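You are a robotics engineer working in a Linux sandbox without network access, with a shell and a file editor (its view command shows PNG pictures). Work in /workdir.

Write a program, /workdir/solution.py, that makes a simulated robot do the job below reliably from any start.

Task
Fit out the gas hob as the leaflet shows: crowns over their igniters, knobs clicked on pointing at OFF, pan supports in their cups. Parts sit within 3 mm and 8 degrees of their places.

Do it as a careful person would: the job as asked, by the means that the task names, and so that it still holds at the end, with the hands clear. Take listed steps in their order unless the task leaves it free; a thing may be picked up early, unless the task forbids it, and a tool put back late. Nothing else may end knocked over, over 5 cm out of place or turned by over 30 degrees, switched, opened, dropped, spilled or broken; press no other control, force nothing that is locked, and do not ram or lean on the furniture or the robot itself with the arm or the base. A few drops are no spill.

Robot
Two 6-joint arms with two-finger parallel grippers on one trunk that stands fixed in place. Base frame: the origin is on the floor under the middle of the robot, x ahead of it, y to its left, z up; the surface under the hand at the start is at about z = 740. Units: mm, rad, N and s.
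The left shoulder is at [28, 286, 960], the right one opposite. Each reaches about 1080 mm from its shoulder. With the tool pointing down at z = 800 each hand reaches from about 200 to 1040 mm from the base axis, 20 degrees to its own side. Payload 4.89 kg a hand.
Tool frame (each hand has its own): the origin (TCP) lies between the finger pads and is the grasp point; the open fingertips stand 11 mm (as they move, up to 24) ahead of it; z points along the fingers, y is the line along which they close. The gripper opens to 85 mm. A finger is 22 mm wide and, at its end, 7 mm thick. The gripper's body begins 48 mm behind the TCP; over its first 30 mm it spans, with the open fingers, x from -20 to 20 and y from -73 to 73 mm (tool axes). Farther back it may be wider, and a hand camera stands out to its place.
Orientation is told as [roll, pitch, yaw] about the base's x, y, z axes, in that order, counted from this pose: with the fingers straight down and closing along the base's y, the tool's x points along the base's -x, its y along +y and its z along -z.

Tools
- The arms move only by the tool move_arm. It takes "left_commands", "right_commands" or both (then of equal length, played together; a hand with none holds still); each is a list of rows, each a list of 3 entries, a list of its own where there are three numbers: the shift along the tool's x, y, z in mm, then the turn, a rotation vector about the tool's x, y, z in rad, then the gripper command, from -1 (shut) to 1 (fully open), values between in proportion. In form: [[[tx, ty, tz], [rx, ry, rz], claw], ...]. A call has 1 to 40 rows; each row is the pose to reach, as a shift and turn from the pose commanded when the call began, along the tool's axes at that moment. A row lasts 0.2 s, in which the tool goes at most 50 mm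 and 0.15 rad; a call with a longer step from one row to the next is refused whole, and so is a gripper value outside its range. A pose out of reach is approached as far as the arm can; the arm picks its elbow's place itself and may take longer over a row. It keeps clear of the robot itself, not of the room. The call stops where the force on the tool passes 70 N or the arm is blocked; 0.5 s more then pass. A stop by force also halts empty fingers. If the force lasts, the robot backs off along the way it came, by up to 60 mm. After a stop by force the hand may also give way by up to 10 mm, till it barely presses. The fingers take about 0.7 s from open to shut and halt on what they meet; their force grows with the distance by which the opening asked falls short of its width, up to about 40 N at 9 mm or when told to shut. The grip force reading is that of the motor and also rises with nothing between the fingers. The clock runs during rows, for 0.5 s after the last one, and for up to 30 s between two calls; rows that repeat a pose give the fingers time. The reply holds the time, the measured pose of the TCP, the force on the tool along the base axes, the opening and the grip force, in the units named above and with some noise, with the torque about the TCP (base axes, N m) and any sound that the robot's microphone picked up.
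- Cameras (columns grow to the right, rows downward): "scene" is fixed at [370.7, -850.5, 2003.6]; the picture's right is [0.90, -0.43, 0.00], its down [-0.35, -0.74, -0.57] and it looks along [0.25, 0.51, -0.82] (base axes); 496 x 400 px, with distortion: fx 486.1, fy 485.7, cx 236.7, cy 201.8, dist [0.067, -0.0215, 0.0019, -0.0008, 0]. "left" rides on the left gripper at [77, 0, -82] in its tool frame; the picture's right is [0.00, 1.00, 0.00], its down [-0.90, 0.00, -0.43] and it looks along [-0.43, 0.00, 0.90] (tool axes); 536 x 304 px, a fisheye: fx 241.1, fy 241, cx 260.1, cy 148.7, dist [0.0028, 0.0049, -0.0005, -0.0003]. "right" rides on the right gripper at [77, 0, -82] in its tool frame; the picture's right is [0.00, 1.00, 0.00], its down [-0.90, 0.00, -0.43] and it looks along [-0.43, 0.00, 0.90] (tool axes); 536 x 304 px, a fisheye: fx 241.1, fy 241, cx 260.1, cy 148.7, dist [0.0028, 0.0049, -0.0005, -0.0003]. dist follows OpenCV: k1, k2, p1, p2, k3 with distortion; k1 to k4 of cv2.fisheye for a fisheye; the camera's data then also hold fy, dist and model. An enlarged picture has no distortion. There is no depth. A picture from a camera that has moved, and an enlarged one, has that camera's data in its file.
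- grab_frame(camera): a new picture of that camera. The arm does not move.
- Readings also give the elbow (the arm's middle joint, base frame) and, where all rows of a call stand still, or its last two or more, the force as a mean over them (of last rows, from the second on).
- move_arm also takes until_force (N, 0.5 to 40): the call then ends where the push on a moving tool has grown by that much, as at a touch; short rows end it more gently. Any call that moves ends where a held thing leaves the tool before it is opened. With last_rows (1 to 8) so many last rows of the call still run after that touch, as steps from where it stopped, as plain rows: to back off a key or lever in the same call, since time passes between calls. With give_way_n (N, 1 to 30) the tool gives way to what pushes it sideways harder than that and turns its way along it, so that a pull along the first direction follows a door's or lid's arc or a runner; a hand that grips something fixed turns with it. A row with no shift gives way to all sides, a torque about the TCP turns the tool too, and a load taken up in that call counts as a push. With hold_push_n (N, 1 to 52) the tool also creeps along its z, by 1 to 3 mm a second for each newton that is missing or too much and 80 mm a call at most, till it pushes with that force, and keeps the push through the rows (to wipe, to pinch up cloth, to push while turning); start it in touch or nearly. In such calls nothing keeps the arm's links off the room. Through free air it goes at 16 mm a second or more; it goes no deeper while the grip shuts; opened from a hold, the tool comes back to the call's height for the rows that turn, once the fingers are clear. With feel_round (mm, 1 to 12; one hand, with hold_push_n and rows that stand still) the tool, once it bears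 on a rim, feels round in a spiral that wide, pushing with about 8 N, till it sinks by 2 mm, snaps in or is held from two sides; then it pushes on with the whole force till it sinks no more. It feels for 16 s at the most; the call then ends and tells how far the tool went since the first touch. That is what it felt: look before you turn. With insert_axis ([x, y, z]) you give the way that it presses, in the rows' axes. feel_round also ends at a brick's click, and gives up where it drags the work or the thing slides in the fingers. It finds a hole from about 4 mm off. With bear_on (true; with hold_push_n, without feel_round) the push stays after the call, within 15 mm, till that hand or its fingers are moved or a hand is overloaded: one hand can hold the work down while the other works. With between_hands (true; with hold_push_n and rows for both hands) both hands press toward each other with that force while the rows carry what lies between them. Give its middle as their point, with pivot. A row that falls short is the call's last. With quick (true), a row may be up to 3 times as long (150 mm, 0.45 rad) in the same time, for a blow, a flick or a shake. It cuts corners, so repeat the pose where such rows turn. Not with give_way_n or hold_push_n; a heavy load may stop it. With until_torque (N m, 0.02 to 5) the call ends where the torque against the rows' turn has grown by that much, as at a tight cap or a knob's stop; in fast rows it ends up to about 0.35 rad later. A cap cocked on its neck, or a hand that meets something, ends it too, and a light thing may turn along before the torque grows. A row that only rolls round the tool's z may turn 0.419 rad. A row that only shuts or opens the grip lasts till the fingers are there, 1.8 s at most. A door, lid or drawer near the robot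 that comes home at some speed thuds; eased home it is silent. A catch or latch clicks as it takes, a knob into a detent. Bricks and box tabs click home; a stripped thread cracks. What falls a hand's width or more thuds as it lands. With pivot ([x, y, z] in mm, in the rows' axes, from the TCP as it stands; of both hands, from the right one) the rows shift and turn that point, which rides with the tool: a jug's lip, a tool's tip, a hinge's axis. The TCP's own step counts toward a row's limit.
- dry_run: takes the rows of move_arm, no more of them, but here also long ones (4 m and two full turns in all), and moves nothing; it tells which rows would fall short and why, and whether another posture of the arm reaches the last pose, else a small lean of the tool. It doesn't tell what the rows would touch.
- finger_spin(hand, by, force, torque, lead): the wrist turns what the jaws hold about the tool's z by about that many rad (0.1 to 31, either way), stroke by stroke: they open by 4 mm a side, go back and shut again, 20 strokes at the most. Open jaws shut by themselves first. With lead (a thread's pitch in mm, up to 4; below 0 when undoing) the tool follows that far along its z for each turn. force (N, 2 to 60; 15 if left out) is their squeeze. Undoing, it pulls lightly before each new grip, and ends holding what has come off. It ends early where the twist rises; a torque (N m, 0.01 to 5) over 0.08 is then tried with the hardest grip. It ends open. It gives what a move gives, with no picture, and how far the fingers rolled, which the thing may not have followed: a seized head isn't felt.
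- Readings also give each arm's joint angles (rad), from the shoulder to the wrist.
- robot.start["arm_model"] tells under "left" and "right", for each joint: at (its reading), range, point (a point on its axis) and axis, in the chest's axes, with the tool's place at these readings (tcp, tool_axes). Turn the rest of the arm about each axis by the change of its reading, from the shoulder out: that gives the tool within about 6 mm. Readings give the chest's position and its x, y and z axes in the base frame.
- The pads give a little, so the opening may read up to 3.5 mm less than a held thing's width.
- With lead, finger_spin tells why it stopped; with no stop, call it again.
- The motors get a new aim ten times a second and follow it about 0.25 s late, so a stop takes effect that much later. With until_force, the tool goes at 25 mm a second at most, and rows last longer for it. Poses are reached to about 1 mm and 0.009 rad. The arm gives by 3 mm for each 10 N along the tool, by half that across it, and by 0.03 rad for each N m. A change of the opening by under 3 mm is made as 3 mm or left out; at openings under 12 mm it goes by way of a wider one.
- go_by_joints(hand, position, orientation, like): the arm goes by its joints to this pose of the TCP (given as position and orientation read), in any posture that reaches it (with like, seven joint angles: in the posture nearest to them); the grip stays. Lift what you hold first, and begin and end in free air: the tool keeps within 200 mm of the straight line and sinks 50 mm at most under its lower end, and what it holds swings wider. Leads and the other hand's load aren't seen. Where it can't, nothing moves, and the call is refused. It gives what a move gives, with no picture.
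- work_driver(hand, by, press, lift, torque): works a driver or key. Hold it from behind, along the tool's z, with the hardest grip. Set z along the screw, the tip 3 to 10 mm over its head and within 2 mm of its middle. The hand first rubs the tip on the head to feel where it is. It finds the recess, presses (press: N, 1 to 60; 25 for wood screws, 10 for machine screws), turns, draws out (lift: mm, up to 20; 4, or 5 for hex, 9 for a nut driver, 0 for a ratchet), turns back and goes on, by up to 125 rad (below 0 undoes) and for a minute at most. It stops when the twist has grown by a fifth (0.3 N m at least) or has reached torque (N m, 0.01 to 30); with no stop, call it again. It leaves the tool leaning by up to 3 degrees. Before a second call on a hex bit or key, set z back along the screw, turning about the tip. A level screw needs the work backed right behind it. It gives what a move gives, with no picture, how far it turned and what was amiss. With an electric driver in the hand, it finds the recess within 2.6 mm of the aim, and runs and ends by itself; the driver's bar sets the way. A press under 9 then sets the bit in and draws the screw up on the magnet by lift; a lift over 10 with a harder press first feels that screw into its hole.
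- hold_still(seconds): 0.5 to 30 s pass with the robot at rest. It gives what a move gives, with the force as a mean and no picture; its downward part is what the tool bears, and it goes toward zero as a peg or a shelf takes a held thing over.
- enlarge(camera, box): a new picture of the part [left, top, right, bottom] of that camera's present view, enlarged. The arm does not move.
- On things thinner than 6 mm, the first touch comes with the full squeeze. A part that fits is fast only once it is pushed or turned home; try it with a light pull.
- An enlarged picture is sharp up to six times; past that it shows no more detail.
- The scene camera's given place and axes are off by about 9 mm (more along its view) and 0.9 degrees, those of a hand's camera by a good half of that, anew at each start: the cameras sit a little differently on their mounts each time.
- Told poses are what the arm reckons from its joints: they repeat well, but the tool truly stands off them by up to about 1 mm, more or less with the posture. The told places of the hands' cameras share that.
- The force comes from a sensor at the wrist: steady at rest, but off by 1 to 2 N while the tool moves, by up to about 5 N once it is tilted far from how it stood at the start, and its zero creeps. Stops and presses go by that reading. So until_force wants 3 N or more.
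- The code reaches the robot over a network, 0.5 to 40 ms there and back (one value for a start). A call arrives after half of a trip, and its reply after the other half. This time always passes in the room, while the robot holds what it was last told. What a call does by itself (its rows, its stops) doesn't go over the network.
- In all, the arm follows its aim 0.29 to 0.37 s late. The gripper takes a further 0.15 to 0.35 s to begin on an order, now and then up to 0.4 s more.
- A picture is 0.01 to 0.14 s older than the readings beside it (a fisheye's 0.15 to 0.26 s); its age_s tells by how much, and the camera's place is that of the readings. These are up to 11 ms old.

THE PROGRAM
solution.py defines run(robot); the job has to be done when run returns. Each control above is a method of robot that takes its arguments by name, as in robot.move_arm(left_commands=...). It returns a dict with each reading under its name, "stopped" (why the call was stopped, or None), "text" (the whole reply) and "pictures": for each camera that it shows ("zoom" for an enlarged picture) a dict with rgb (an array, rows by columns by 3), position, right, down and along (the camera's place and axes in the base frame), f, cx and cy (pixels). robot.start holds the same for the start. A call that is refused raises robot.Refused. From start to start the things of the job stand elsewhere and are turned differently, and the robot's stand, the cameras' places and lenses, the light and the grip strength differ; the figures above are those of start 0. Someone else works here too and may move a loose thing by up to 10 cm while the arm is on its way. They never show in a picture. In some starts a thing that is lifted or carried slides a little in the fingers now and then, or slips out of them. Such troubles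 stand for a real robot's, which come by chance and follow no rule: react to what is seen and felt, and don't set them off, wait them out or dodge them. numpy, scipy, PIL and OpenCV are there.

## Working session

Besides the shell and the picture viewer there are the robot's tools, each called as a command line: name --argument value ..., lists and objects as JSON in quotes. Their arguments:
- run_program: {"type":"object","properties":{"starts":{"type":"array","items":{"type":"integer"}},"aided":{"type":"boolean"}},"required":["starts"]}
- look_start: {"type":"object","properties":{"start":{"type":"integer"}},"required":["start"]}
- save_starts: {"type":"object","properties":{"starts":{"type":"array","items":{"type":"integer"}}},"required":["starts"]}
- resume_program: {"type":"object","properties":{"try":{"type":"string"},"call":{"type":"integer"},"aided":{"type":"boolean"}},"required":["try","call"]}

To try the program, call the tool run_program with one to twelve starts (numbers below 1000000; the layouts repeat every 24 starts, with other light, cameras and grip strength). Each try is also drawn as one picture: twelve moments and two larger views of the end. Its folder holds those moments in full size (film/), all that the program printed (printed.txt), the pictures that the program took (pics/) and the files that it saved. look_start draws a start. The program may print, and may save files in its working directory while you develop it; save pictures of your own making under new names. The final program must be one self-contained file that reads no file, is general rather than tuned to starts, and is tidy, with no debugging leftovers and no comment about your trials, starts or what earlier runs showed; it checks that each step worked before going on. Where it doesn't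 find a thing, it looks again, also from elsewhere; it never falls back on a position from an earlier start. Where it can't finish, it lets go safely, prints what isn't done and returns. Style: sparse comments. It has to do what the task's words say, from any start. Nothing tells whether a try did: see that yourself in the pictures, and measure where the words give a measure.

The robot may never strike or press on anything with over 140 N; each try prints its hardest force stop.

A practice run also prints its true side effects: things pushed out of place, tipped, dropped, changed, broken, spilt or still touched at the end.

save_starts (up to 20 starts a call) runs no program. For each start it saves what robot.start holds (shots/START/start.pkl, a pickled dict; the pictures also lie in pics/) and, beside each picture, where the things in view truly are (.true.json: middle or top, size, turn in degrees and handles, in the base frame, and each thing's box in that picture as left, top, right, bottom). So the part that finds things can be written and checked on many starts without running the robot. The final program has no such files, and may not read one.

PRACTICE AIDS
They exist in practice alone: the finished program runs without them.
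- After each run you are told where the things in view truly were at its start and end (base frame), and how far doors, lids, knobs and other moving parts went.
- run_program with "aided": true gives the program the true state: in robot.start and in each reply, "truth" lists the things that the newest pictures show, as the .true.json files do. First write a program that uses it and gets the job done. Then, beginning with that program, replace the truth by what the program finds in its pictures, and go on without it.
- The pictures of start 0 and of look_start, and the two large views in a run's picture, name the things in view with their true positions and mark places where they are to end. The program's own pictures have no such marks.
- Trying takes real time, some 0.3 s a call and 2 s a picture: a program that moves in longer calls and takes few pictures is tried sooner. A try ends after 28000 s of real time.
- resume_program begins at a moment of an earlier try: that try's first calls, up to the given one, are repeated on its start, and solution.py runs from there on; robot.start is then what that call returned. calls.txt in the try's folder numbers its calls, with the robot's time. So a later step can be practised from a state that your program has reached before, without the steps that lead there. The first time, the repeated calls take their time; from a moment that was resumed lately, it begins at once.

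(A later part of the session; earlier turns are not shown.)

run_program --starts '[136,137,138,139,140,141,142,143,144,145,146,147]' --aided true

```text
start 136: the program ran to its end; ended at 776 s after 413 calls; force stops 0; side effects: none; picture: runs/040_start136/film.png
truly, at the start (base frame, mm): small burner crown middle [839.0, -307.0, 750.0], turned -110.0 degrees; small burner cap middle [916.0, -361.0, 747.0], turned -94.0 degrees; medium burner crown middle [711.0, -426.0, 750.0], turned -155.0 degrees; medium burner cap middle [919.0, -449.0, 747.0], turned -58.0 degrees; large burner crown middle [755.0, -544.0, 750.0], turned 149.0 degrees; large burner cap middle [826.0, -397.0, 747.0], turned 96.0 degrees; knob bezel middle [1035.0, -362.0, 744.0], turned 87.0 degrees; knob bezel middle [1001.0, -520.0, 744.0], turned -168.0 degrees; knob bezel middle [851.0, -564.0, 744.0], turned -119.0 degrees; long pan support middle [680.0, 371.0, 763.0], turned -88.0 degrees; square pan support middle [547.0, -412.0, 763.0], turned 90.0 degrees; hob knob middle [823.0, 237.0, 754.0], turned 66.0 degrees; hob knob middle [899.0, 342.0, 754.0], turned -63.0 degrees; hob knob middle [997.0, 386.0, 754.0], turned 3.0 degrees
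truly, at the end (base frame, mm): small burner crown middle [670.0, 73.0, 793.0], turned -90.0 degrees; small burner cap middle [677.0, 73.0, 803.0], turned -64.0 degrees; medium burner crown middle [845.0, 72.0, 793.0], turned -90.0 degrees; medium burner cap middle [852.0, 72.0, 803.0], turned -7.0 degrees; large burner crown middle [784.0, -143.0, 793.0], turned -90.0 degrees; large burner cap middle [792.0, -144.0, 803.0], turned 135.0 degrees; knob bezel middle [540.0, -110.0, 786.0], turned -93.0 degrees; knob bezel middle [540.0, -35.0, 786.0], turned 21.0 degrees; knob bezel middle [540.0, 40.0, 786.0], turned -69.0 degrees; long pan support middle [765.0, 73.0, 805.0], turned -90.0 degrees; square pan support middle [792.0, -143.0, 805.0], turned 90.0 degrees; hob knob middle [540.0, 40.0, 808.0], turned -90.0 degrees; hob knob middle [540.0, -35.0, 808.0], turned -90.0 degrees; hob knob middle [540.0, -110.0, 808.0], turned -91.0 degrees
The hob is fitted out.

start 137: the program ran to its end; ended at 832 s after 416 calls; force stops 0; side effects: none; picture: runs/040_start137/film.png
truly, at the start (base frame, mm): small burner crown middle [717.0, -345.0, 750.0], turned -74.0 degrees; small burner cap middle [602.0, -526.0, 747.0], turned -127.0 degrees; medium burner crown middle [733.0, -425.0, 750.0], turned -116.0 degrees; medium burner cap middle [851.0, -459.0, 747.0], turned -96.0 degrees; large burner crown middle [772.0, -606.0, 750.0], turned 60.0 degrees; large burner cap middle [877.0, -558.0, 747.0], turned 85.0 degrees; knob bezel middle [1045.0, -384.0, 744.0], turned -63.0 degrees; knob bezel middle [879.0, -385.0, 744.0], turned 164.0 degrees; knob bezel middle [1099.0, -495.0, 744.0], turned -102.0 degrees; long pan support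 middle [617.0, 403.0, 763.0], turned 155.0 degrees; square pan support middle [564.0, -385.0, 763.0], turned -89.0 degrees; hob knob middle [1035.0, 324.0, 754.0], turned -135.0 degrees; hob knob middle [956.0, 297.0, 754.0], turned -143.0 degrees; hob knob middle [816.0, 389.0, 754.0], turned 106.0 degrees
truly, at the end (base frame, mm): small burner crown middle [669.0, 73.0, 793.0], turned -90.0 degrees; small burner cap middle [677.0, 73.0, 803.0], turned -77.0 degrees; medium burner crown middle [844.0, 74.0, 793.0], turned -90.0 degrees; medium burner cap middle [852.0, 73.0, 803.0], turned -66.0 degrees; large burner crown middle [785.0, -142.0, 793.0], turned -90.0 degrees; large burner cap middle [792.0, -143.0, 803.0], turned 74.0 degrees; knob bezel middle [540.0, -35.0, 786.0], turned 127.0 degrees; knob bezel middle [540.0, 40.0, 786.0], turned -156.0 degrees; knob bezel middle [540.0, -110.0, 786.0], turned 67.0 degrees; long pan support middle [765.0, 73.0, 805.0], turned 90.0 degrees; square pan support middle [792.0, -142.0, 805.0], turned -90.0 degrees; hob knob middle [540.0, -110.0, 808.0], turned -90.0 degrees; hob knob middle [540.0, -35.0, 808.0], turned -90.0 degrees; hob knob middle [540.0, 40.0, 808.0], turned -90.0 degrees
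The hob is fitted out.

start 138: the program ran to its end; ended at 761 s after 411 calls; force stops 0; side effects: none; picture: runs/040_start138/film.png
truly, at the start (base frame, mm): small burner crown middle [750.0, -375.0, 750.0], turned -144.0 degrees; small burner cap middle [850.0, -375.0, 747.0], turned 55.0 degrees; medium burner crown middle [750.0, -464.0, 750.0], turned -107.0 degrees; medium burner cap middle [966.0, -389.0, 747.0], turned 69.0 degrees; large burner crown middle [632.0, -645.0, 750.0], turned -82.0 degrees; large burner cap middle [822.0, -591.0, 747.0], turned -178.0 degrees; knob bezel middle [1044.0, -577.0, 744.0], turned -4.0 degrees; knob bezel middle [858.0, -458.0, 744.0], turned -42.0 degrees; knob bezel middle [975.0, -555.0, 744.0], turned -134.0 degrees; long pan support middle [653.0, 319.0, 763.0], turned -90.0 degrees; square pan support middle [557.0, -482.0, 763.0], turned -87.0 degrees; hob knob middle [877.0, 213.0, 754.0], turned -28.0 degrees; hob knob middle [958.0, 427.0, 754.0], turned -116.0 degrees; hob knob middle [767.0, 454.0, 754.0], turned 28.0 degrees
truly, at the end (base frame, mm): small burner crown middle [669.0, 23.0, 793.0], turned -90.0 degrees; small burner cap middle [676.0, 23.0, 803.0], turned 86.0 degrees; medium burner crown middle [844.0, 23.0, 793.0], turned -90.0 degrees; medium burner cap middle [851.0, 23.0, 803.0], turned 49.0 degrees; large burner crown middle [784.0, -193.0, 793.0], turned -90.0 degrees; large burner cap middle [792.0, -193.0, 803.0], turned -148.0 degrees; knob bezel middle [540.0, -160.0, 786.0], turned 166.0 degrees; knob bezel middle [540.0, -10.0, 786.0], turned -1.0 degrees; knob bezel middle [540.0, -85.0, 786.0], turned -94.0 degrees; long pan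 support middle [765.0, 23.0, 805.0], turned -90.0 degrees; square pan support middle [792.0, -193.0, 805.0], turned -90.0 degrees; hob knob middle [540.0, -85.0, 808.0], turned -90.0 degrees; hob knob middle [540.0, -160.0, 808.0], turned -90.0 degrees; hob knob middle [540.0, -10.0, 808.0], turned -90.0 degrees
The hob is fitted out.

start 139: the program ran to its end; ended at 805 s after 423 calls; force stops 0; side effects: none; picture: runs/040_start139/film.png
truly, at the start (base frame, mm): small burner crown middle [759.0, -248.0, 750.0], turned 76.0 degrees; small burner cap middle [1057.0, -390.0, 747.0], turned 37.0 degrees; medium burner crown middle [753.0, -328.0, 750.0], turned 165.0 degrees; medium burner cap middle [882.0, -387.0, 747.0], turned -75.0 degrees; large burner crown middle [598.0, -511.0, 750.0], turned 103.0 degrees; large burner cap middle [848.0, -518.0, 747.0], turned 104.0 degrees; knob bezel middle [854.0, -309.0, 744.0], turned -164.0 degrees; knob bezel middle [999.0, -307.0, 744.0], turned 147.0 degrees; knob bezel middle [973.0, -458.0, 744.0], turned -132.0 degrees; long pan support middle [607.0, 460.0, 763.0], turned -1.0 degrees; square pan support middle [576.0, -348.0, 763.0], turned -2.0 degrees; hob knob middle [825.0, 320.0, 754.0], turned 95.0 degrees; hob knob middle [947.0, 386.0, 754.0], turned 153.0 degrees; hob knob middle [900.0, 564.0, 754.0], turned 164.0 degrees
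truly, at the end (base frame, mm): small burner crown middle [670.0, 123.0, 793.0], turned -90.0 degrees; small burner cap middle [678.0, 123.0, 803.0], turned 67.0 degrees; medium burner crown middle [845.0, 123.0, 793.0], turned -90.0 degrees; medium burner cap middle [853.0, 124.0, 803.0], turned 163.0 degrees; large burner crown middle [784.0, -94.0, 793.0], turned -90.0 degrees; large burner cap middle [791.0, -94.0, 803.0], turned 134.0 degrees; knob bezel middle [540.0, 90.0, 786.0], turned -133.0 degrees; knob bezel middle [540.0, -60.0, 786.0], turned -29.0 degrees; knob bezel middle [540.0, 15.0, 786.0], turned -92.0 degrees; long pan support middle [765.0, 123.0, 805.0], turned -90.0 degrees; square pan support middle [792.0, -93.0, 805.0], turned 0.0 degrees; hob knob middle [540.0, 90.0, 808.0], turned -90.0 degrees; hob knob middle [540.0, -60.0, 808.0], turned -90.0 degrees; hob knob middle [540.0, 15.0, 808.0], turned -90.0 degrees
The hob is fitted out.

start 140: the program ran to its end; ended at 750 s after 400 calls; force stops 0; side effects: none; picture: runs/040_start140/film.png
truly, at the start (base frame, mm): small burner crown middle [726.0, -336.0, 750.0], turned -75.0 degrees; small burner cap middle [834.0, -334.0, 747.0], turned -104.0 degrees; medium burner crown middle [760.0, -466.0, 750.0], turned -152.0 degrees; medium burner cap middle [847.0, -452.0, 747.0], turned -85.0 degrees; large burner crown middle [713.0, -603.0, 750.0], turned -72.0 degrees; large burner cap middle [848.0, -580.0, 747.0], turned 69.0 degrees; knob bezel middle [1081.0, -337.0, 744.0], turned -104.0 degrees; knob bezel middle [943.0, -324.0, 744.0], turned 142.0 degrees; knob bezel middle [933.0, -482.0, 744.0], turned 75.0 degrees; long pan support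 middle [638.0, 323.0, 763.0], turned -92.0 degrees; square pan support middle [569.0, -447.0, 763.0], turned -87.0 degrees; hob knob middle [1066.0, 252.0, 754.0], turned -169.0 degrees; hob knob middle [962.0, 314.0, 754.0], turned 44.0 degrees; hob knob middle [926.0, 497.0, 754.0], turned -71.0 degrees
truly, at the end (base frame, mm): small burner crown middle [669.0, 73.0, 793.0], turned -90.0 degrees; small burner cap middle [676.0, 73.0, 803.0], turned -75.0 degrees; medium burner crown middle [845.0, 73.0, 793.0], turned -90.0 degrees; medium burner cap middle [851.0, 73.0, 803.0], turned -45.0 degrees; large burner crown middle [785.0, -143.0, 793.0], turned -90.0 degrees; large burner cap middle [792.0, -144.0, 803.0], turned 129.0 degrees; knob bezel middle [540.0, -110.0, 786.0], turned 56.0 degrees; knob bezel middle [540.0, -35.0, 786.0], turned -128.0 degrees; knob bezel middle [540.0, 40.0, 786.0], turned 115.0 degrees; long pan support middle [765.0, 73.0, 805.0], turned -90.0 degrees; square pan support middle [792.0, -143.0, 805.0], turned -90.0 degrees; hob knob middle [540.0, -110.0, 808.0], turned -90.0 degrees; hob knob middle [540.0, -35.0, 808.0], turned -90.0 degrees; hob knob middle [540.0, 40.0, 808.0], turned -90.0 degrees
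The hob is fitted out.

start 141: the program ran to its end; ended at 876 s after 441 calls; force stops 0; side effects: none; picture: runs/040_start141/film.png
truly, at the start (base frame, mm): small burner crown middle [737.0, -233.0, 750.0], turned -65.0 degrees; small burner cap middle [812.0, -278.0, 747.0], turned -92.0 degrees; medium burner crown middle [713.0, -316.0, 750.0], turned -126.0 degrees; medium burner cap middle [932.0, -254.0, 747.0], turned -78.0 degrees; large burner crown middle [722.0, -423.0, 750.0], turned -38.0 degrees; large burner cap middle [1042.0, -257.0, 747.0], turned 143.0 degrees; knob bezel middle [917.0, -421.0, 744.0], turned -177.0 degrees; knob bezel middle [831.0, -352.0, 744.0], turned 90.0 degrees; knob bezel middle [906.0, -525.0, 744.0], turned 83.0 degrees; long pan support middle [643.0, 447.0, 763.0], turned -90.0 degrees; square pan support middle [562.0, -286.0, 763.0], turned -92.0 degrees; hob knob middle [1049.0, 287.0, 754.0], turned 87.0 degrees; hob knob middle [950.0, 370.0, 754.0], turned 80.0 degrees; hob knob middle [890.0, 539.0, 754.0], turned 173.0 degrees
truly, at the end (base frame, mm): small burner crown middle [670.0, 173.0, 793.0], turned -91.0 degrees; small burner cap middle [676.0, 173.0, 803.0], turned -112.0 degrees; medium burner crown middle [844.0, 173.0, 793.0], turned -90.0 degrees; medium burner cap middle [852.0, 174.0, 803.0], turned -58.0 degrees; large burner crown middle [785.0, -43.0, 793.0], turned -90.0 degrees; large burner cap middle [792.0, -43.0, 803.0], turned -107.0 degrees; knob bezel middle [540.0, -10.0, 786.0], turned -137.0 degrees; knob bezel middle [540.0, 140.0, 786.0], turned 124.0 degrees; knob bezel middle [540.0, 65.0, 786.0], turned 133.0 degrees; long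 pan support middle [764.0, 173.0, 805.0], turned -90.0 degrees; square pan support middle [792.0, -44.0, 805.0], turned -90.0 degrees; hob knob middle [540.0, -10.0, 808.0], turned -91.0 degrees; hob knob middle [540.0, 65.0, 808.0], turned -90.0 degrees; hob knob middle [540.0, 140.0, 808.0], turned -90.0 degrees
The hob is fitted out.

start 142: the program ran to its end; ended at 890 s after 451 calls; force stops 0; side effects: none; picture: runs/040_start142/film.png
truly, at the start (base frame, mm): small burner crown middle [730.0, -199.0, 750.0], turned 72.0 degrees; small burner cap middle [863.0, -215.0, 747.0], turned -102.0 degrees; medium burner crown middle [834.0, -313.0, 750.0], turned -149.0 degrees; medium burner cap middle [1040.0, -344.0, 747.0], turned 103.0 degrees; large burner crown middle [635.0, -454.0, 750.0], turned 29.0 degrees; large burner cap middle [858.0, -502.0, 747.0], turned 106.0 degrees; knob bezel middle [942.0, -305.0, 744.0], turned -14.0 degrees; knob bezel middle [970.0, -233.0, 744.0], turned 76.0 degrees; knob bezel middle [936.0, -394.0, 744.0], turned -11.0 degrees; long pan support middle [639.0, 478.0, 763.0], turned 68.0 degrees; square pan support middle [572.0, -300.0, 763.0], turned -90.0 degrees; hob knob middle [1056.0, 286.0, 754.0], turned -51.0 degrees; hob knob middle [962.0, 398.0, 754.0], turned 63.0 degrees; hob knob middle [872.0, 444.0, 754.0], turned 179.0 degrees
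truly, at the end (base frame, mm): small burner crown middle [670.0, 172.0, 793.0], turned -90.0 degrees; small burner cap middle [677.0, 173.0, 803.0], turned -174.0 degrees; medium burner crown middle [845.0, 173.0, 793.0], turned -90.0 degrees; medium burner cap middle [852.0, 173.0, 803.0], turned 132.0 degrees; large burner crown middle [784.0, -43.0, 793.0], turned -90.0 degrees; large burner cap middle [791.0, -44.0, 803.0], turned 146.0 degrees; knob bezel middle [540.0, 65.0, 786.0], turned 16.0 degrees; knob bezel middle [540.0, -10.0, 786.0], turned -114.0 degrees; knob bezel middle [540.0, 140.0, 786.0], turned 29.0 degrees; long pan support middle [765.0, 173.0, 805.0], turned 90.0 degrees; square pan support middle [792.0, -43.0, 805.0], turned -90.0 degrees; hob knob middle [540.0, -10.0, 808.0], turned -90.0 degrees; hob knob middle [540.0, 65.0, 808.0], turned -90.0 degrees; hob knob middle [540.0, 140.0, 808.0], turned -90.0 degrees
The hob is fitted out.

start 143: the program ran to its end; ended at 853 s after 435 calls; force stops 0; side effects: none; picture: runs/040_start143/film.png
truly, at the start (base frame, mm): small burner crown middle [704.0, -339.0, 750.0], turned -68.0 degrees; small burner cap middle [816.0, -342.0, 747.0], turned -158.0 degrees; medium burner crown middle [715.0, -436.0, 750.0], turned 75.0 degrees; medium burner cap middle [824.0, -442.0, 747.0], turned -83.0 degrees; large burner crown middle [745.0, -585.0, 750.0], turned 162.0 degrees; large burner cap middle [923.0, -569.0, 747.0], turned 99.0 degrees; knob bezel middle [1038.0, -314.0, 744.0], turned -137.0 degrees; knob bezel middle [608.0, -535.0, 744.0], turned 65.0 degrees; knob bezel middle [1083.0, -402.0, 744.0], turned -96.0 degrees; long pan support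 middle [585.0, 418.0, 763.0], turned -177.0 degrees; square pan support middle [547.0, -384.0, 763.0], turned -89.0 degrees; hob knob middle [799.0, 383.0, 754.0], turned 62.0 degrees; hob knob middle [881.0, 313.0, 754.0], turned 149.0 degrees; hob knob middle [981.0, 399.0, 754.0], turned -154.0 degrees
truly, at the end (base frame, mm): small burner crown middle [669.0, 72.0, 793.0], turned -90.0 degrees; small burner cap middle [676.0, 73.0, 803.0], turned -179.0 degrees; medium burner crown middle [844.0, 73.0, 793.0], turned -91.0 degrees; medium burner cap middle [851.0, 73.0, 803.0], turned -54.0 degrees; large burner crown middle [784.0, -143.0, 793.0], turned -90.0 degrees; large burner cap middle [792.0, -142.0, 803.0], turned 99.0 degrees; knob bezel middle [540.0, -35.0, 786.0], turned 93.0 degrees; knob bezel middle [540.0, 40.0, 786.0], turned 151.0 degrees; knob bezel middle [540.0, -110.0, 786.0], turned 74.0 degrees; long pan support middle [764.0, 73.0, 805.0], turned 90.0 degrees; square pan support middle [792.0, -143.0, 805.0], turned -90.0 degrees; hob knob middle [540.0, 40.0, 808.0], turned -90.0 degrees; hob knob middle [540.0, -35.0, 808.0], turned -90.0 degrees; hob knob middle [540.0, -110.0, 808.0], turned -90.0 degrees
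The hob is fitted out.

start 144: the program ran to its end; ended at 807 s after 412 calls; force stops 0; side effects: none; picture: runs/040_start144/film.png
truly, at the start (base frame, mm): small burner crown middle [748.0, -269.0, 750.0], turned -154.0 degrees; small burner cap middle [867.0, -317.0, 747.0], turned -68.0 degrees; medium burner crown middle [729.0, -361.0, 750.0], turned 98.0 degrees; medium burner cap middle [1021.0, -440.0, 747.0], turned -167.0 degrees; large burner crown middle [570.0, -496.0, 750.0], turned 23.0 degrees; large burner cap middle [895.0, -519.0, 747.0], turned 106.0 degrees; knob bezel middle [974.0, -335.0, 744.0], turned 141.0 degrees; knob bezel middle [852.0, -393.0, 744.0], turned 30.0 degrees; knob bezel middle [739.0, -475.0, 744.0], turned -112.0 degrees; long pan support middle [631.0, 403.0, 763.0], turned -90.0 degrees; square pan support middle [574.0, -338.0, 763.0], turned -91.0 degrees; hob knob middle [1057.0, 338.0, 754.0], turned 169.0 degrees; hob knob middle [866.0, 382.0, 754.0], turned -102.0 degrees; hob knob middle [917.0, 536.0, 754.0], turned -46.0 degrees
truly, at the end (base frame, mm): small burner crown middle [670.0, 124.0, 793.0], turned -90.0 degrees; small burner cap middle [677.0, 123.0, 803.0], turned -107.0 degrees; medium burner crown middle [845.0, 123.0, 793.0], turned -90.0 degrees; medium burner cap middle [852.0, 123.0, 803.0], turned -118.0 degrees; large burner crown middle [785.0, -93.0, 793.0], turned -90.0 degrees; large burner cap middle [792.0, -94.0, 803.0], turned 176.0 degrees; knob bezel middle [540.0, -60.0, 786.0], turned 161.0 degrees; knob bezel middle [540.0, 15.0, 786.0], turned 70.0 degrees; knob bezel middle [540.0, 90.0, 786.0], turned -62.0 degrees; long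 pan support middle [765.0, 123.0, 805.0], turned -90.0 degrees; square pan support middle [792.0, -93.0, 805.0], turned -90.0 degrees; hob knob middle [540.0, -60.0, 808.0], turned -90.0 degrees; hob knob middle [540.0, 90.0, 808.0], turned -90.0 degrees; hob knob middle [540.0, 15.0, 808.0], turned -90.0 degrees
The hob is fitted out.

start 145: the program ran to its end; ended at 738 s after 388 calls; force stops 0; side effects: none; picture: runs/040_start145/film.png
truly, at the start (base frame, mm): small burner crown middle [731.0, -281.0, 750.0], turned -67.0 degrees; small burner cap middle [815.0, -293.0, 747.0], turned 5.0 degrees; medium burner crown middle [729.0, -364.0, 750.0], turned -125.0 degrees; medium burner cap middle [977.0, -388.0, 747.0], turned -2.0 degrees; large burner crown middle [788.0, -511.0, 750.0], turned 13.0 degrees; large burner cap middle [928.0, -534.0, 747.0], turned 127.0 degrees; knob bezel middle [899.0, -293.0, 744.0], turned -34.0 degrees; knob bezel middle [1086.0, -219.0, 744.0], turned 139.0 degrees; knob bezel middle [861.0, -370.0, 744.0], turned 163.0 degrees; long pan support middle [674.0, 402.0, 763.0], turned -85.0 degrees; square pan support middle [562.0, -383.0, 763.0], turned 165.0 degrees; hob knob middle [895.0, 304.0, 754.0], turned 118.0 degrees; hob knob middle [891.0, 362.0, 754.0], turned -85.0 degrees; hob knob middle [901.0, 516.0, 754.0], turned 20.0 degrees
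truly, at the end (base frame, mm): small burner crown middle [671.0, 123.0, 793.0], turned -91.0 degrees; small burner cap middle [679.0, 123.0, 803.0], turned 6.0 degrees; medium burner crown middle [844.0, 123.0, 793.0], turned -90.0 degrees; medium burner cap middle [851.0, 123.0, 803.0], turned 28.0 degrees; large burner crown middle [785.0, -93.0, 793.0], turned -90.0 degrees; large burner cap middle [792.0, -93.0, 803.0], turned 117.0 degrees; knob bezel middle [540.0, 15.0, 786.0], turned -3.0 degrees; knob bezel middle [540.0, -60.0, 786.0], turned -68.0 degrees; knob bezel middle [540.0, 90.0, 786.0], turned -157.0 degrees; long pan support middle [765.0, 123.0, 805.0], turned -90.0 degrees; square pan support middle [792.0, -93.0, 805.0], turned 180.0 degrees; hob knob middle [540.0, 15.0, 808.0], turned -90.0 degrees; hob knob middle [540.0, 90.0, 808.0], turned -90.0 degrees; hob knob middle [540.0, -60.0, 808.0], turned -90.0 degrees
The hob is fitted out.

start 146: the program ran to its end; ended at 804 s after 396 calls; force stops 0; side effects: none; picture: runs/040_start146/film.png
truly, at the start (base frame, mm): small burner crown middle [720.0, -282.0, 750.0], turned 80.0 degrees; small burner cap middle [807.0, -274.0, 747.0], turned -4.0 degrees; medium burner crown middle [791.0, -367.0, 750.0], turned -6.0 degrees; medium burner cap middle [957.0, -297.0, 747.0], turned 17.0 degrees; large burner crown middle [769.0, -566.0, 750.0], turned -94.0 degrees; large burner cap middle [899.0, -533.0, 747.0], turned 138.0 degrees; knob bezel middle [874.0, -278.0, 744.0], turned 162.0 degrees; knob bezel middle [742.0, -454.0, 744.0], turned -106.0 degrees; knob bezel middle [1107.0, -349.0, 744.0], turned 93.0 degrees; long pan support middle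 [687.0, 370.0, 763.0], turned -93.0 degrees; square pan support middle [574.0, -385.0, 763.0], turned -88.0 degrees; hob knob middle [914.0, 325.0, 754.0], turned 103.0 degrees; hob knob middle [1022.0, 373.0, 754.0], turned -126.0 degrees; hob knob middle [960.0, 462.0, 754.0], turned 54.0 degrees
truly, at the end (base frame, mm): small burner crown middle [669.0, 123.0, 793.0], turned -90.0 degrees; small burner cap middle [676.0, 122.0, 803.0], turned -53.0 degrees; medium burner crown middle [844.0, 123.0, 793.0], turned -90.0 degrees; medium burner cap middle [851.0, 122.0, 803.0], turned 47.0 degrees; large burner crown middle [784.0, -93.0, 793.0], turned -90.0 degrees; large burner cap middle [792.0, -93.0, 803.0], turned 168.0 degrees; knob bezel middle [540.0, 14.0, 786.0], turned 132.0 degrees; knob bezel middle [540.0, 90.0, 786.0], turned -57.0 degrees; knob bezel middle [540.0, -60.0, 786.0], turned -108.0 degrees; long pan support middle [765.0, 123.0, 805.0], turned -90.0 degrees; square pan support middle [793.0, -93.0, 805.0], turned -90.0 degrees; hob knob middle [540.0, 90.0, 808.0], turned -90.0 degrees; hob knob middle [540.0, -60.0, 808.0], turned -90.0 degrees; hob knob middle [540.0, 15.0, 808.0], turned -90.0 degrees
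The hob is fitted out.

start 147: the program ran to its end; ended at 1085 s after 605 calls; force stops 0; side effects: none; picture: runs/040_start147/film.png
truly, at the start (base frame, mm): small burner crown middle [712.0, -273.0, 750.0], turned 43.0 degrees; small burner cap middle [1069.0, -265.0, 747.0], turned 97.0 degrees; medium burner crown middle [783.0, -362.0, 750.0], turned -13.0 degrees; medium burner cap middle [773.0, -508.0, 747.0], turned 146.0 degrees; large burner crown middle [673.0, -526.0, 750.0], turned -158.0 degrees; large burner cap middle [879.0, -353.0, 747.0], turned 83.0 degrees; knob bezel middle [817.0, -255.0, 744.0], turned 20.0 degrees; knob bezel middle [922.0, -473.0, 744.0], turned 169.0 degrees; knob bezel middle [1072.0, -338.0, 744.0], turned 132.0 degrees; long pan support middle [663.0, 424.0, 763.0], turned -99.0 degrees; square pan support middle [561.0, -340.0, 763.0], turned -96.0 degrees; hob knob middle [892.0, 302.0, 754.0], turned -89.0 degrees; hob knob middle [939.0, 366.0, 754.0], turned 56.0 degrees; hob knob middle [1010.0, 376.0, 754.0], turned 156.0 degrees
truly, at the end (base frame, mm): small burner crown middle [671.0, 123.0, 793.0], turned -90.0 degrees; small burner cap middle [679.0, 123.0, 803.0], turned -153.0 degrees; medium burner crown middle [845.0, 123.0, 793.0], turned -90.0 degrees; medium burner cap middle [853.0, 123.0, 803.0], turned 36.0 degrees; large burner crown middle [784.0, -93.0, 793.0], turned -90.0 degrees; large burner cap middle [792.0, -93.0, 803.0], turned 73.0 degrees; knob bezel middle [540.0, 90.0, 786.0], turned -40.0 degrees; knob bezel middle [540.0, 15.0, 786.0], turned -151.0 degrees; knob bezel middle [1152.0, -319.0, 744.0], turned 139.0 degrees; long pan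 support middle [765.0, 123.0, 805.0], turned -90.0 degrees; square pan support middle [793.0, -93.0, 805.0], turned -90.0 degrees; hob knob middle [540.0, 90.0, 808.0], turned -90.0 degrees; hob knob middle [540.0, 15.0, 808.0], turned -90.0 degrees; hob knob middle [1010.0, 376.0, 754.0], turned 156.0 degrees
Not fitted: right bezel, right knob.
```

```bash
cd /workdir; cp final_v3.py solution.py; for r in 039 040; do for d in runs/${r}_start*; do echo "$d: $(grep -c '^TROUBLE' $d/log.txt) $(grep '^TROUBLE' $d/log.txt | cut -c9-70 | sort | uniq -c | tr '\n' ';')"; done; done; grep -vE '^   #' runs/040_start147/log.txt | awk '/bezel/{f=1} f' | grep -nE 'TROUBLE|==|search|lose|lost|found' | cut -c1-170 | tail -40
```

```text
runs/039_start124: 2       1 the arm was stopped on its way (stopped in row 7 (left hand): ;      1 the knob is not where it should be t 741.0 [891.5 387.5 817.7];
runs/039_start125: 3       1 lifting was stopped (stopped in row 4 (right hand): the held t;      1 the arm was stopped on its way (stopped in row 5 (right hand):;      1 the small crown is not where it should be t 264.7 [ 747.7 -323;
runs/039_start126: 0 
runs/039_start127: 1       1 lifting was stopped (stopped in row 4 (right hand): the held t;
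runs/039_start128: 1       1 the medium crown is not where it should be t 200.2 [ 731.9 -32;
runs/039_start129: 2       1 lifting was stopped (stopped in row 4 (right hand): the held t;      1 the bezel is not where it should be t 425.1 [ 821.8 -380.4  80;
runs/039_start130: 1       1 the arm was stopped on its way (stopped in row 7 (right hand):;
runs/039_start131: 3       2 lifting was stopped (stopped in row 4 (right hand): the held t;      1 the medium crown is not where it should be t 227.7 [640.2 -95.;
runs/039_start132: 1       1 the medium cap is not where it should be t 293.3 [699.1   1.9 ;
runs/039_start133: 4       1 lifting was stopped (stopped in row 4 (right hand): the held t;      1 the arm was stopped on its way (stopped in row 12 (right hand);      1 the arm was stopped on its way (stopped in row 6 (right hand):;      1 the bezel is not between the fingers t 402.1 [ 871.3 -278.2  7;
runs/039_start134: 1       1 lifting was stopped (stopped in row 4 (left hand): the held th;
runs/039_start135: 0 
runs/040_start136: 1       1 the medium cap is not where it should be t 283.5 [ 919.3 -447.;
runs/040_start137: 1       1 the large crown is not where it should be t 159.5 [ 767.  -603;
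runs/040_start138: 1       1 lifting was stopped (stopped in row 4 (right hand): the held t;
runs/040_start139: 1       1 the medium cap is not where it should be t 316.7 [ 878.3 -387.;
runs/040_start140: 0 
runs/040_start141: 2       1 lifting was stopped (stopped in row 4 (left hand): the held th;      1 lifting was stopped (stopped in row 4 (right hand): the held t;
runs/040_start142: 1       1 the small cap is not between the fingers t 429.7 [ 857.8 -215.;
runs/040_start143: 2       1 lifting was stopped (stopped in row 4 (right hand): the held t;      1 the arm was stopped on its way (stopped in row 7 (right hand):;
runs/040_start144: 1       1 the arm was stopped on its way (stopped in row 17 (left hand):;
runs/040_start145: 0 
runs/040_start146: 0 
runs/040_start147: 40       1 the bezel can't be gripped where it lies t 1006.6 [1028.9 -314;      1 the bezel can't be gripped where it lies t 1013.6 [1028.7 -314;      1 the bezel can't be gripped where it lies t 1020.7 [1028.9 -314;      1 the bezel can't be gripped where it lies t 453.5 [ 998.4 -335.;      1 the bezel can't be gripped where it lies t 466.8 [1027.8 -314.;      1 the bezel can't be gripped where it lies t 473.8 [1028.5 -314.;      1 the bezel can't be gripped where it lies t 481.0 [1028.7 -314.;      1 the bezel can't be gripped where it lies t 488.1 [1029.2 -314.;      1 the bezel can't be gripped where it lies t 495.2 [1028.7 -314.;      1 the bezel can't be gripped where it lies t 502.3 [1027.9 -315.;      1 the bezel can't be gripped where it lies t 509.3 [1028.4 -314.;      1 the bezel can't be gripped where it lies t 516.4 [1028.1 -315.;      1 the bezel can't be gripped where it lies t 658.8 [1029.1 -314.;      1 the bezel can't be gripped where it lies t 665.9 [1028.3 -314.;      1 the bezel can't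 be gripped where it lies t 672.9 [1028.  -314.;      1 the bezel can't be gripped where it lies t 680.0 [1027.9 -314.;      1 the bezel can't be gripped where it lies t 686.7 [1028.  -314.;      1 the bezel can't be gripped where it lies t 693.4 [1028.  -314.;      1 the bezel can't be gripped where it lies t 700.0 [1028.4 -314.;      1 the bezel can't be gripped where it lies t 706.7 [1028.4 -314.;      1 the bezel can't be gripped where it lies t 713.4 [1028.6 -314.;      1 the bezel can't be gripped where it lies t 720.1 [1028.2 -314.;      1 the bezel can't be gripped where it lies t 764.6 [1028.  -314.;      1 the bezel can't be gripped where it lies t 771.7 [1028.5 -314.;      1 the bezel can't be gripped where it lies t 778.8 [1028.6 -314.;      1 the bezel can't be gripped where it lies t 786.0 [1028.4 -314.;      1 the bezel can't be gripped where it lies t 793.1 [1028.4 -314.;      1 the bezel can't be gripped where it lies t 800.3 [1028.4 -314.;      1 the bezel can't be gripped where it lies t 807.5 [1028.9 -314.;      1 the bezel can't be gripped where it lies t 814.6 [1029.1 -314.;      1 the bezel can't be gripped where it lies t 821.8 [1028.6 -314.;      1 the bezel can't be gripped where it lies t 828.9 [1027.8 -314.;      1 the bezel can't be gripped where it lies t 957.1 [1028.5 -315.;      1 the bezel can't be gripped where it lies t 964.2 [1028.1 -314.;      1 the bezel can't be gripped where it lies t 971.3 [1028.6 -314.;      1 the bezel can't be gripped where it lies t 978.4 [1028.5 -314.;      1 the bezel can't be gripped where it lies t 985.5 [1028.9 -314.;      1 the bezel can't be gripped where it lies t 992.5 [1028.7 -314.;      1 the bezel can't be gripped where it lies t 999.6 [1028.9 -314.;      1 the bezel is not where it should be t 432.8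 [1066.7 -339.5  80;
96:TROUBLE the bezel can't be gripped where it lies t 481.0 [1028.7 -314.5  964.7] 85.3 
99:TROUBLE the bezel can't be gripped where it lies t 488.1 [1029.2 -314.5  965.4] 85.3 
102:TROUBLE the bezel can't be gripped where it lies t 495.2 [1028.7 -314.2  964.6] 85.3 
105:TROUBLE the bezel can't be gripped where it lies t 502.3 [1027.9 -315.   965.2] 85.3 
108:TROUBLE the bezel can't be gripped where it lies t 509.3 [1028.4 -314.3  964.7] 85.3 
111:TROUBLE the bezel can't be gripped where it lies t 516.4 [1028.1 -315.1  965.3] 85.3 
112:== left knob left True [892.23 301.32] [-0.    0.    0.01] [0.   0.   0.37] t 519.1
123:== middle knob left True [939.41 365.44] [-0.    0.    2.45] [0.   0.   0.49] t 569.6
145:TROUBLE the bezel can't be gripped where it lies t 658.8 [1029.1 -314.9  964.3] 85.3 
148:TROUBLE the bezel can't be gripped where it lies t 665.9 [1028.3 -314.6  964.5] 85.3 
151:TROUBLE the bezel can't be gripped where it lies t 672.9 [1028.  -314.6  964.6] 85.3 
154:TROUBLE the bezel can't be gripped where it lies t 680.0 [1027.9 -314.5  964.6] 85.3 
157:TROUBLE the bezel can't be gripped where it lies t 686.7 [1028.  -314.6  965. ] 85.3 
160:TROUBLE the bezel can't be gripped where it lies t 693.4 [1028.  -314.5  964.6] 85.3 
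163:TROUBLE the bezel can't be gripped where it lies t 700.0 [1028.4 -314.5  964.7] 85.3 
166:TROUBLE the bezel can't be gripped where it lies t 706.7 [1028.4 -314.6  964.8] 85.3 
169:TROUBLE the bezel can't be gripped where it lies t 713.4 [1028.6 -314.5  964.7] 85.3 
172:TROUBLE the bezel can't be gripped where it lies t 720.1 [1028.2 -314.3  964.8] 85.3 
184:TROUBLE the bezel can't be gripped where it lies t 764.6 [1028.  -314.7  962.4] 85.3 
187:TROUBLE the bezel can't be gripped where it lies t 771.7 [1028.5 -314.2  964.6] 85.3 
190:TROUBLE the bezel can't be gripped where it lies t 778.8 [1028.6 -314.1  964.8] 85.3 
193:TROUBLE the bezel can't be gripped where it lies t 786.0 [1028.4 -314.   964.3] 85.3 
196:TROUBLE the bezel can't be gripped where it lies t 793.1 [1028.4 -314.   965.2] 85.3 
199:TROUBLE the bezel can't be gripped where it lies t 800.3 [1028.4 -314.4  964.6] 85.3 
202:TROUBLE the bezel can't be gripped where it lies t 807.5 [1028.9 -314.7  964.7] 85.3 
205:TROUBLE the bezel can't be gripped where it lies t 814.6 [1029.1 -314.5  964.9] 85.3 
208:TROUBLE the bezel can't be gripped where it lies t 821.8 [1028.6 -314.8  965. ] 85.3 
211:TROUBLE the bezel can't be gripped where it lies t 828.9 [1027.8 -314.   964.8] 85.3 
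212:== long support left True [662.78 423.62] [-0.    0.   -0.41] [0.   0.   0.23] t 831.7
221:== square support right True [ 560.64 -339.45] [ 0.    0.01 -0.01] [0.   0.   0.26] t 842.2
253:TROUBLE the bezel can't be gripped where it lies t 957.1 [1028.5 -315.2  964. ] 85.3 
256:TROUBLE the bezel can't be gripped where it lies t 964.2 [1028.1 -314.9  964.2] 85.3 
259:TROUBLE the bezel can't be gripped where it lies t 971.3 [1028.6 -314.5  964.1] 85.3 
262:TROUBLE the bezel can't be gripped where it lies t 978.4 [1028.5 -314.4  964.1] 85.3 
265:TROUBLE the bezel can't be gripped where it lies t 985.5 [1028.9 -314.5  964.9] 85.3 
268:TROUBLE the bezel can't be gripped where it lies t 992.5 [1028.7 -314.4  964.9] 85.3 
271:TROUBLE the bezel can't be gripped where it lies t 999.6 [1028.9 -314.2  964.9] 85.3 
274:TROUBLE the bezel can't be gripped where it lies t 1006.6 [1028.9 -314.2  964.5] 85.3 
277:TROUBLE the bezel can't be gripped where it lies t 1013.6 [1028.7 -314.1  965. ] 85.3 
280:TROUBLE the bezel can't be gripped where it lies t 1020.7 [1028.9 -314.6  964.3] 85.3 
```

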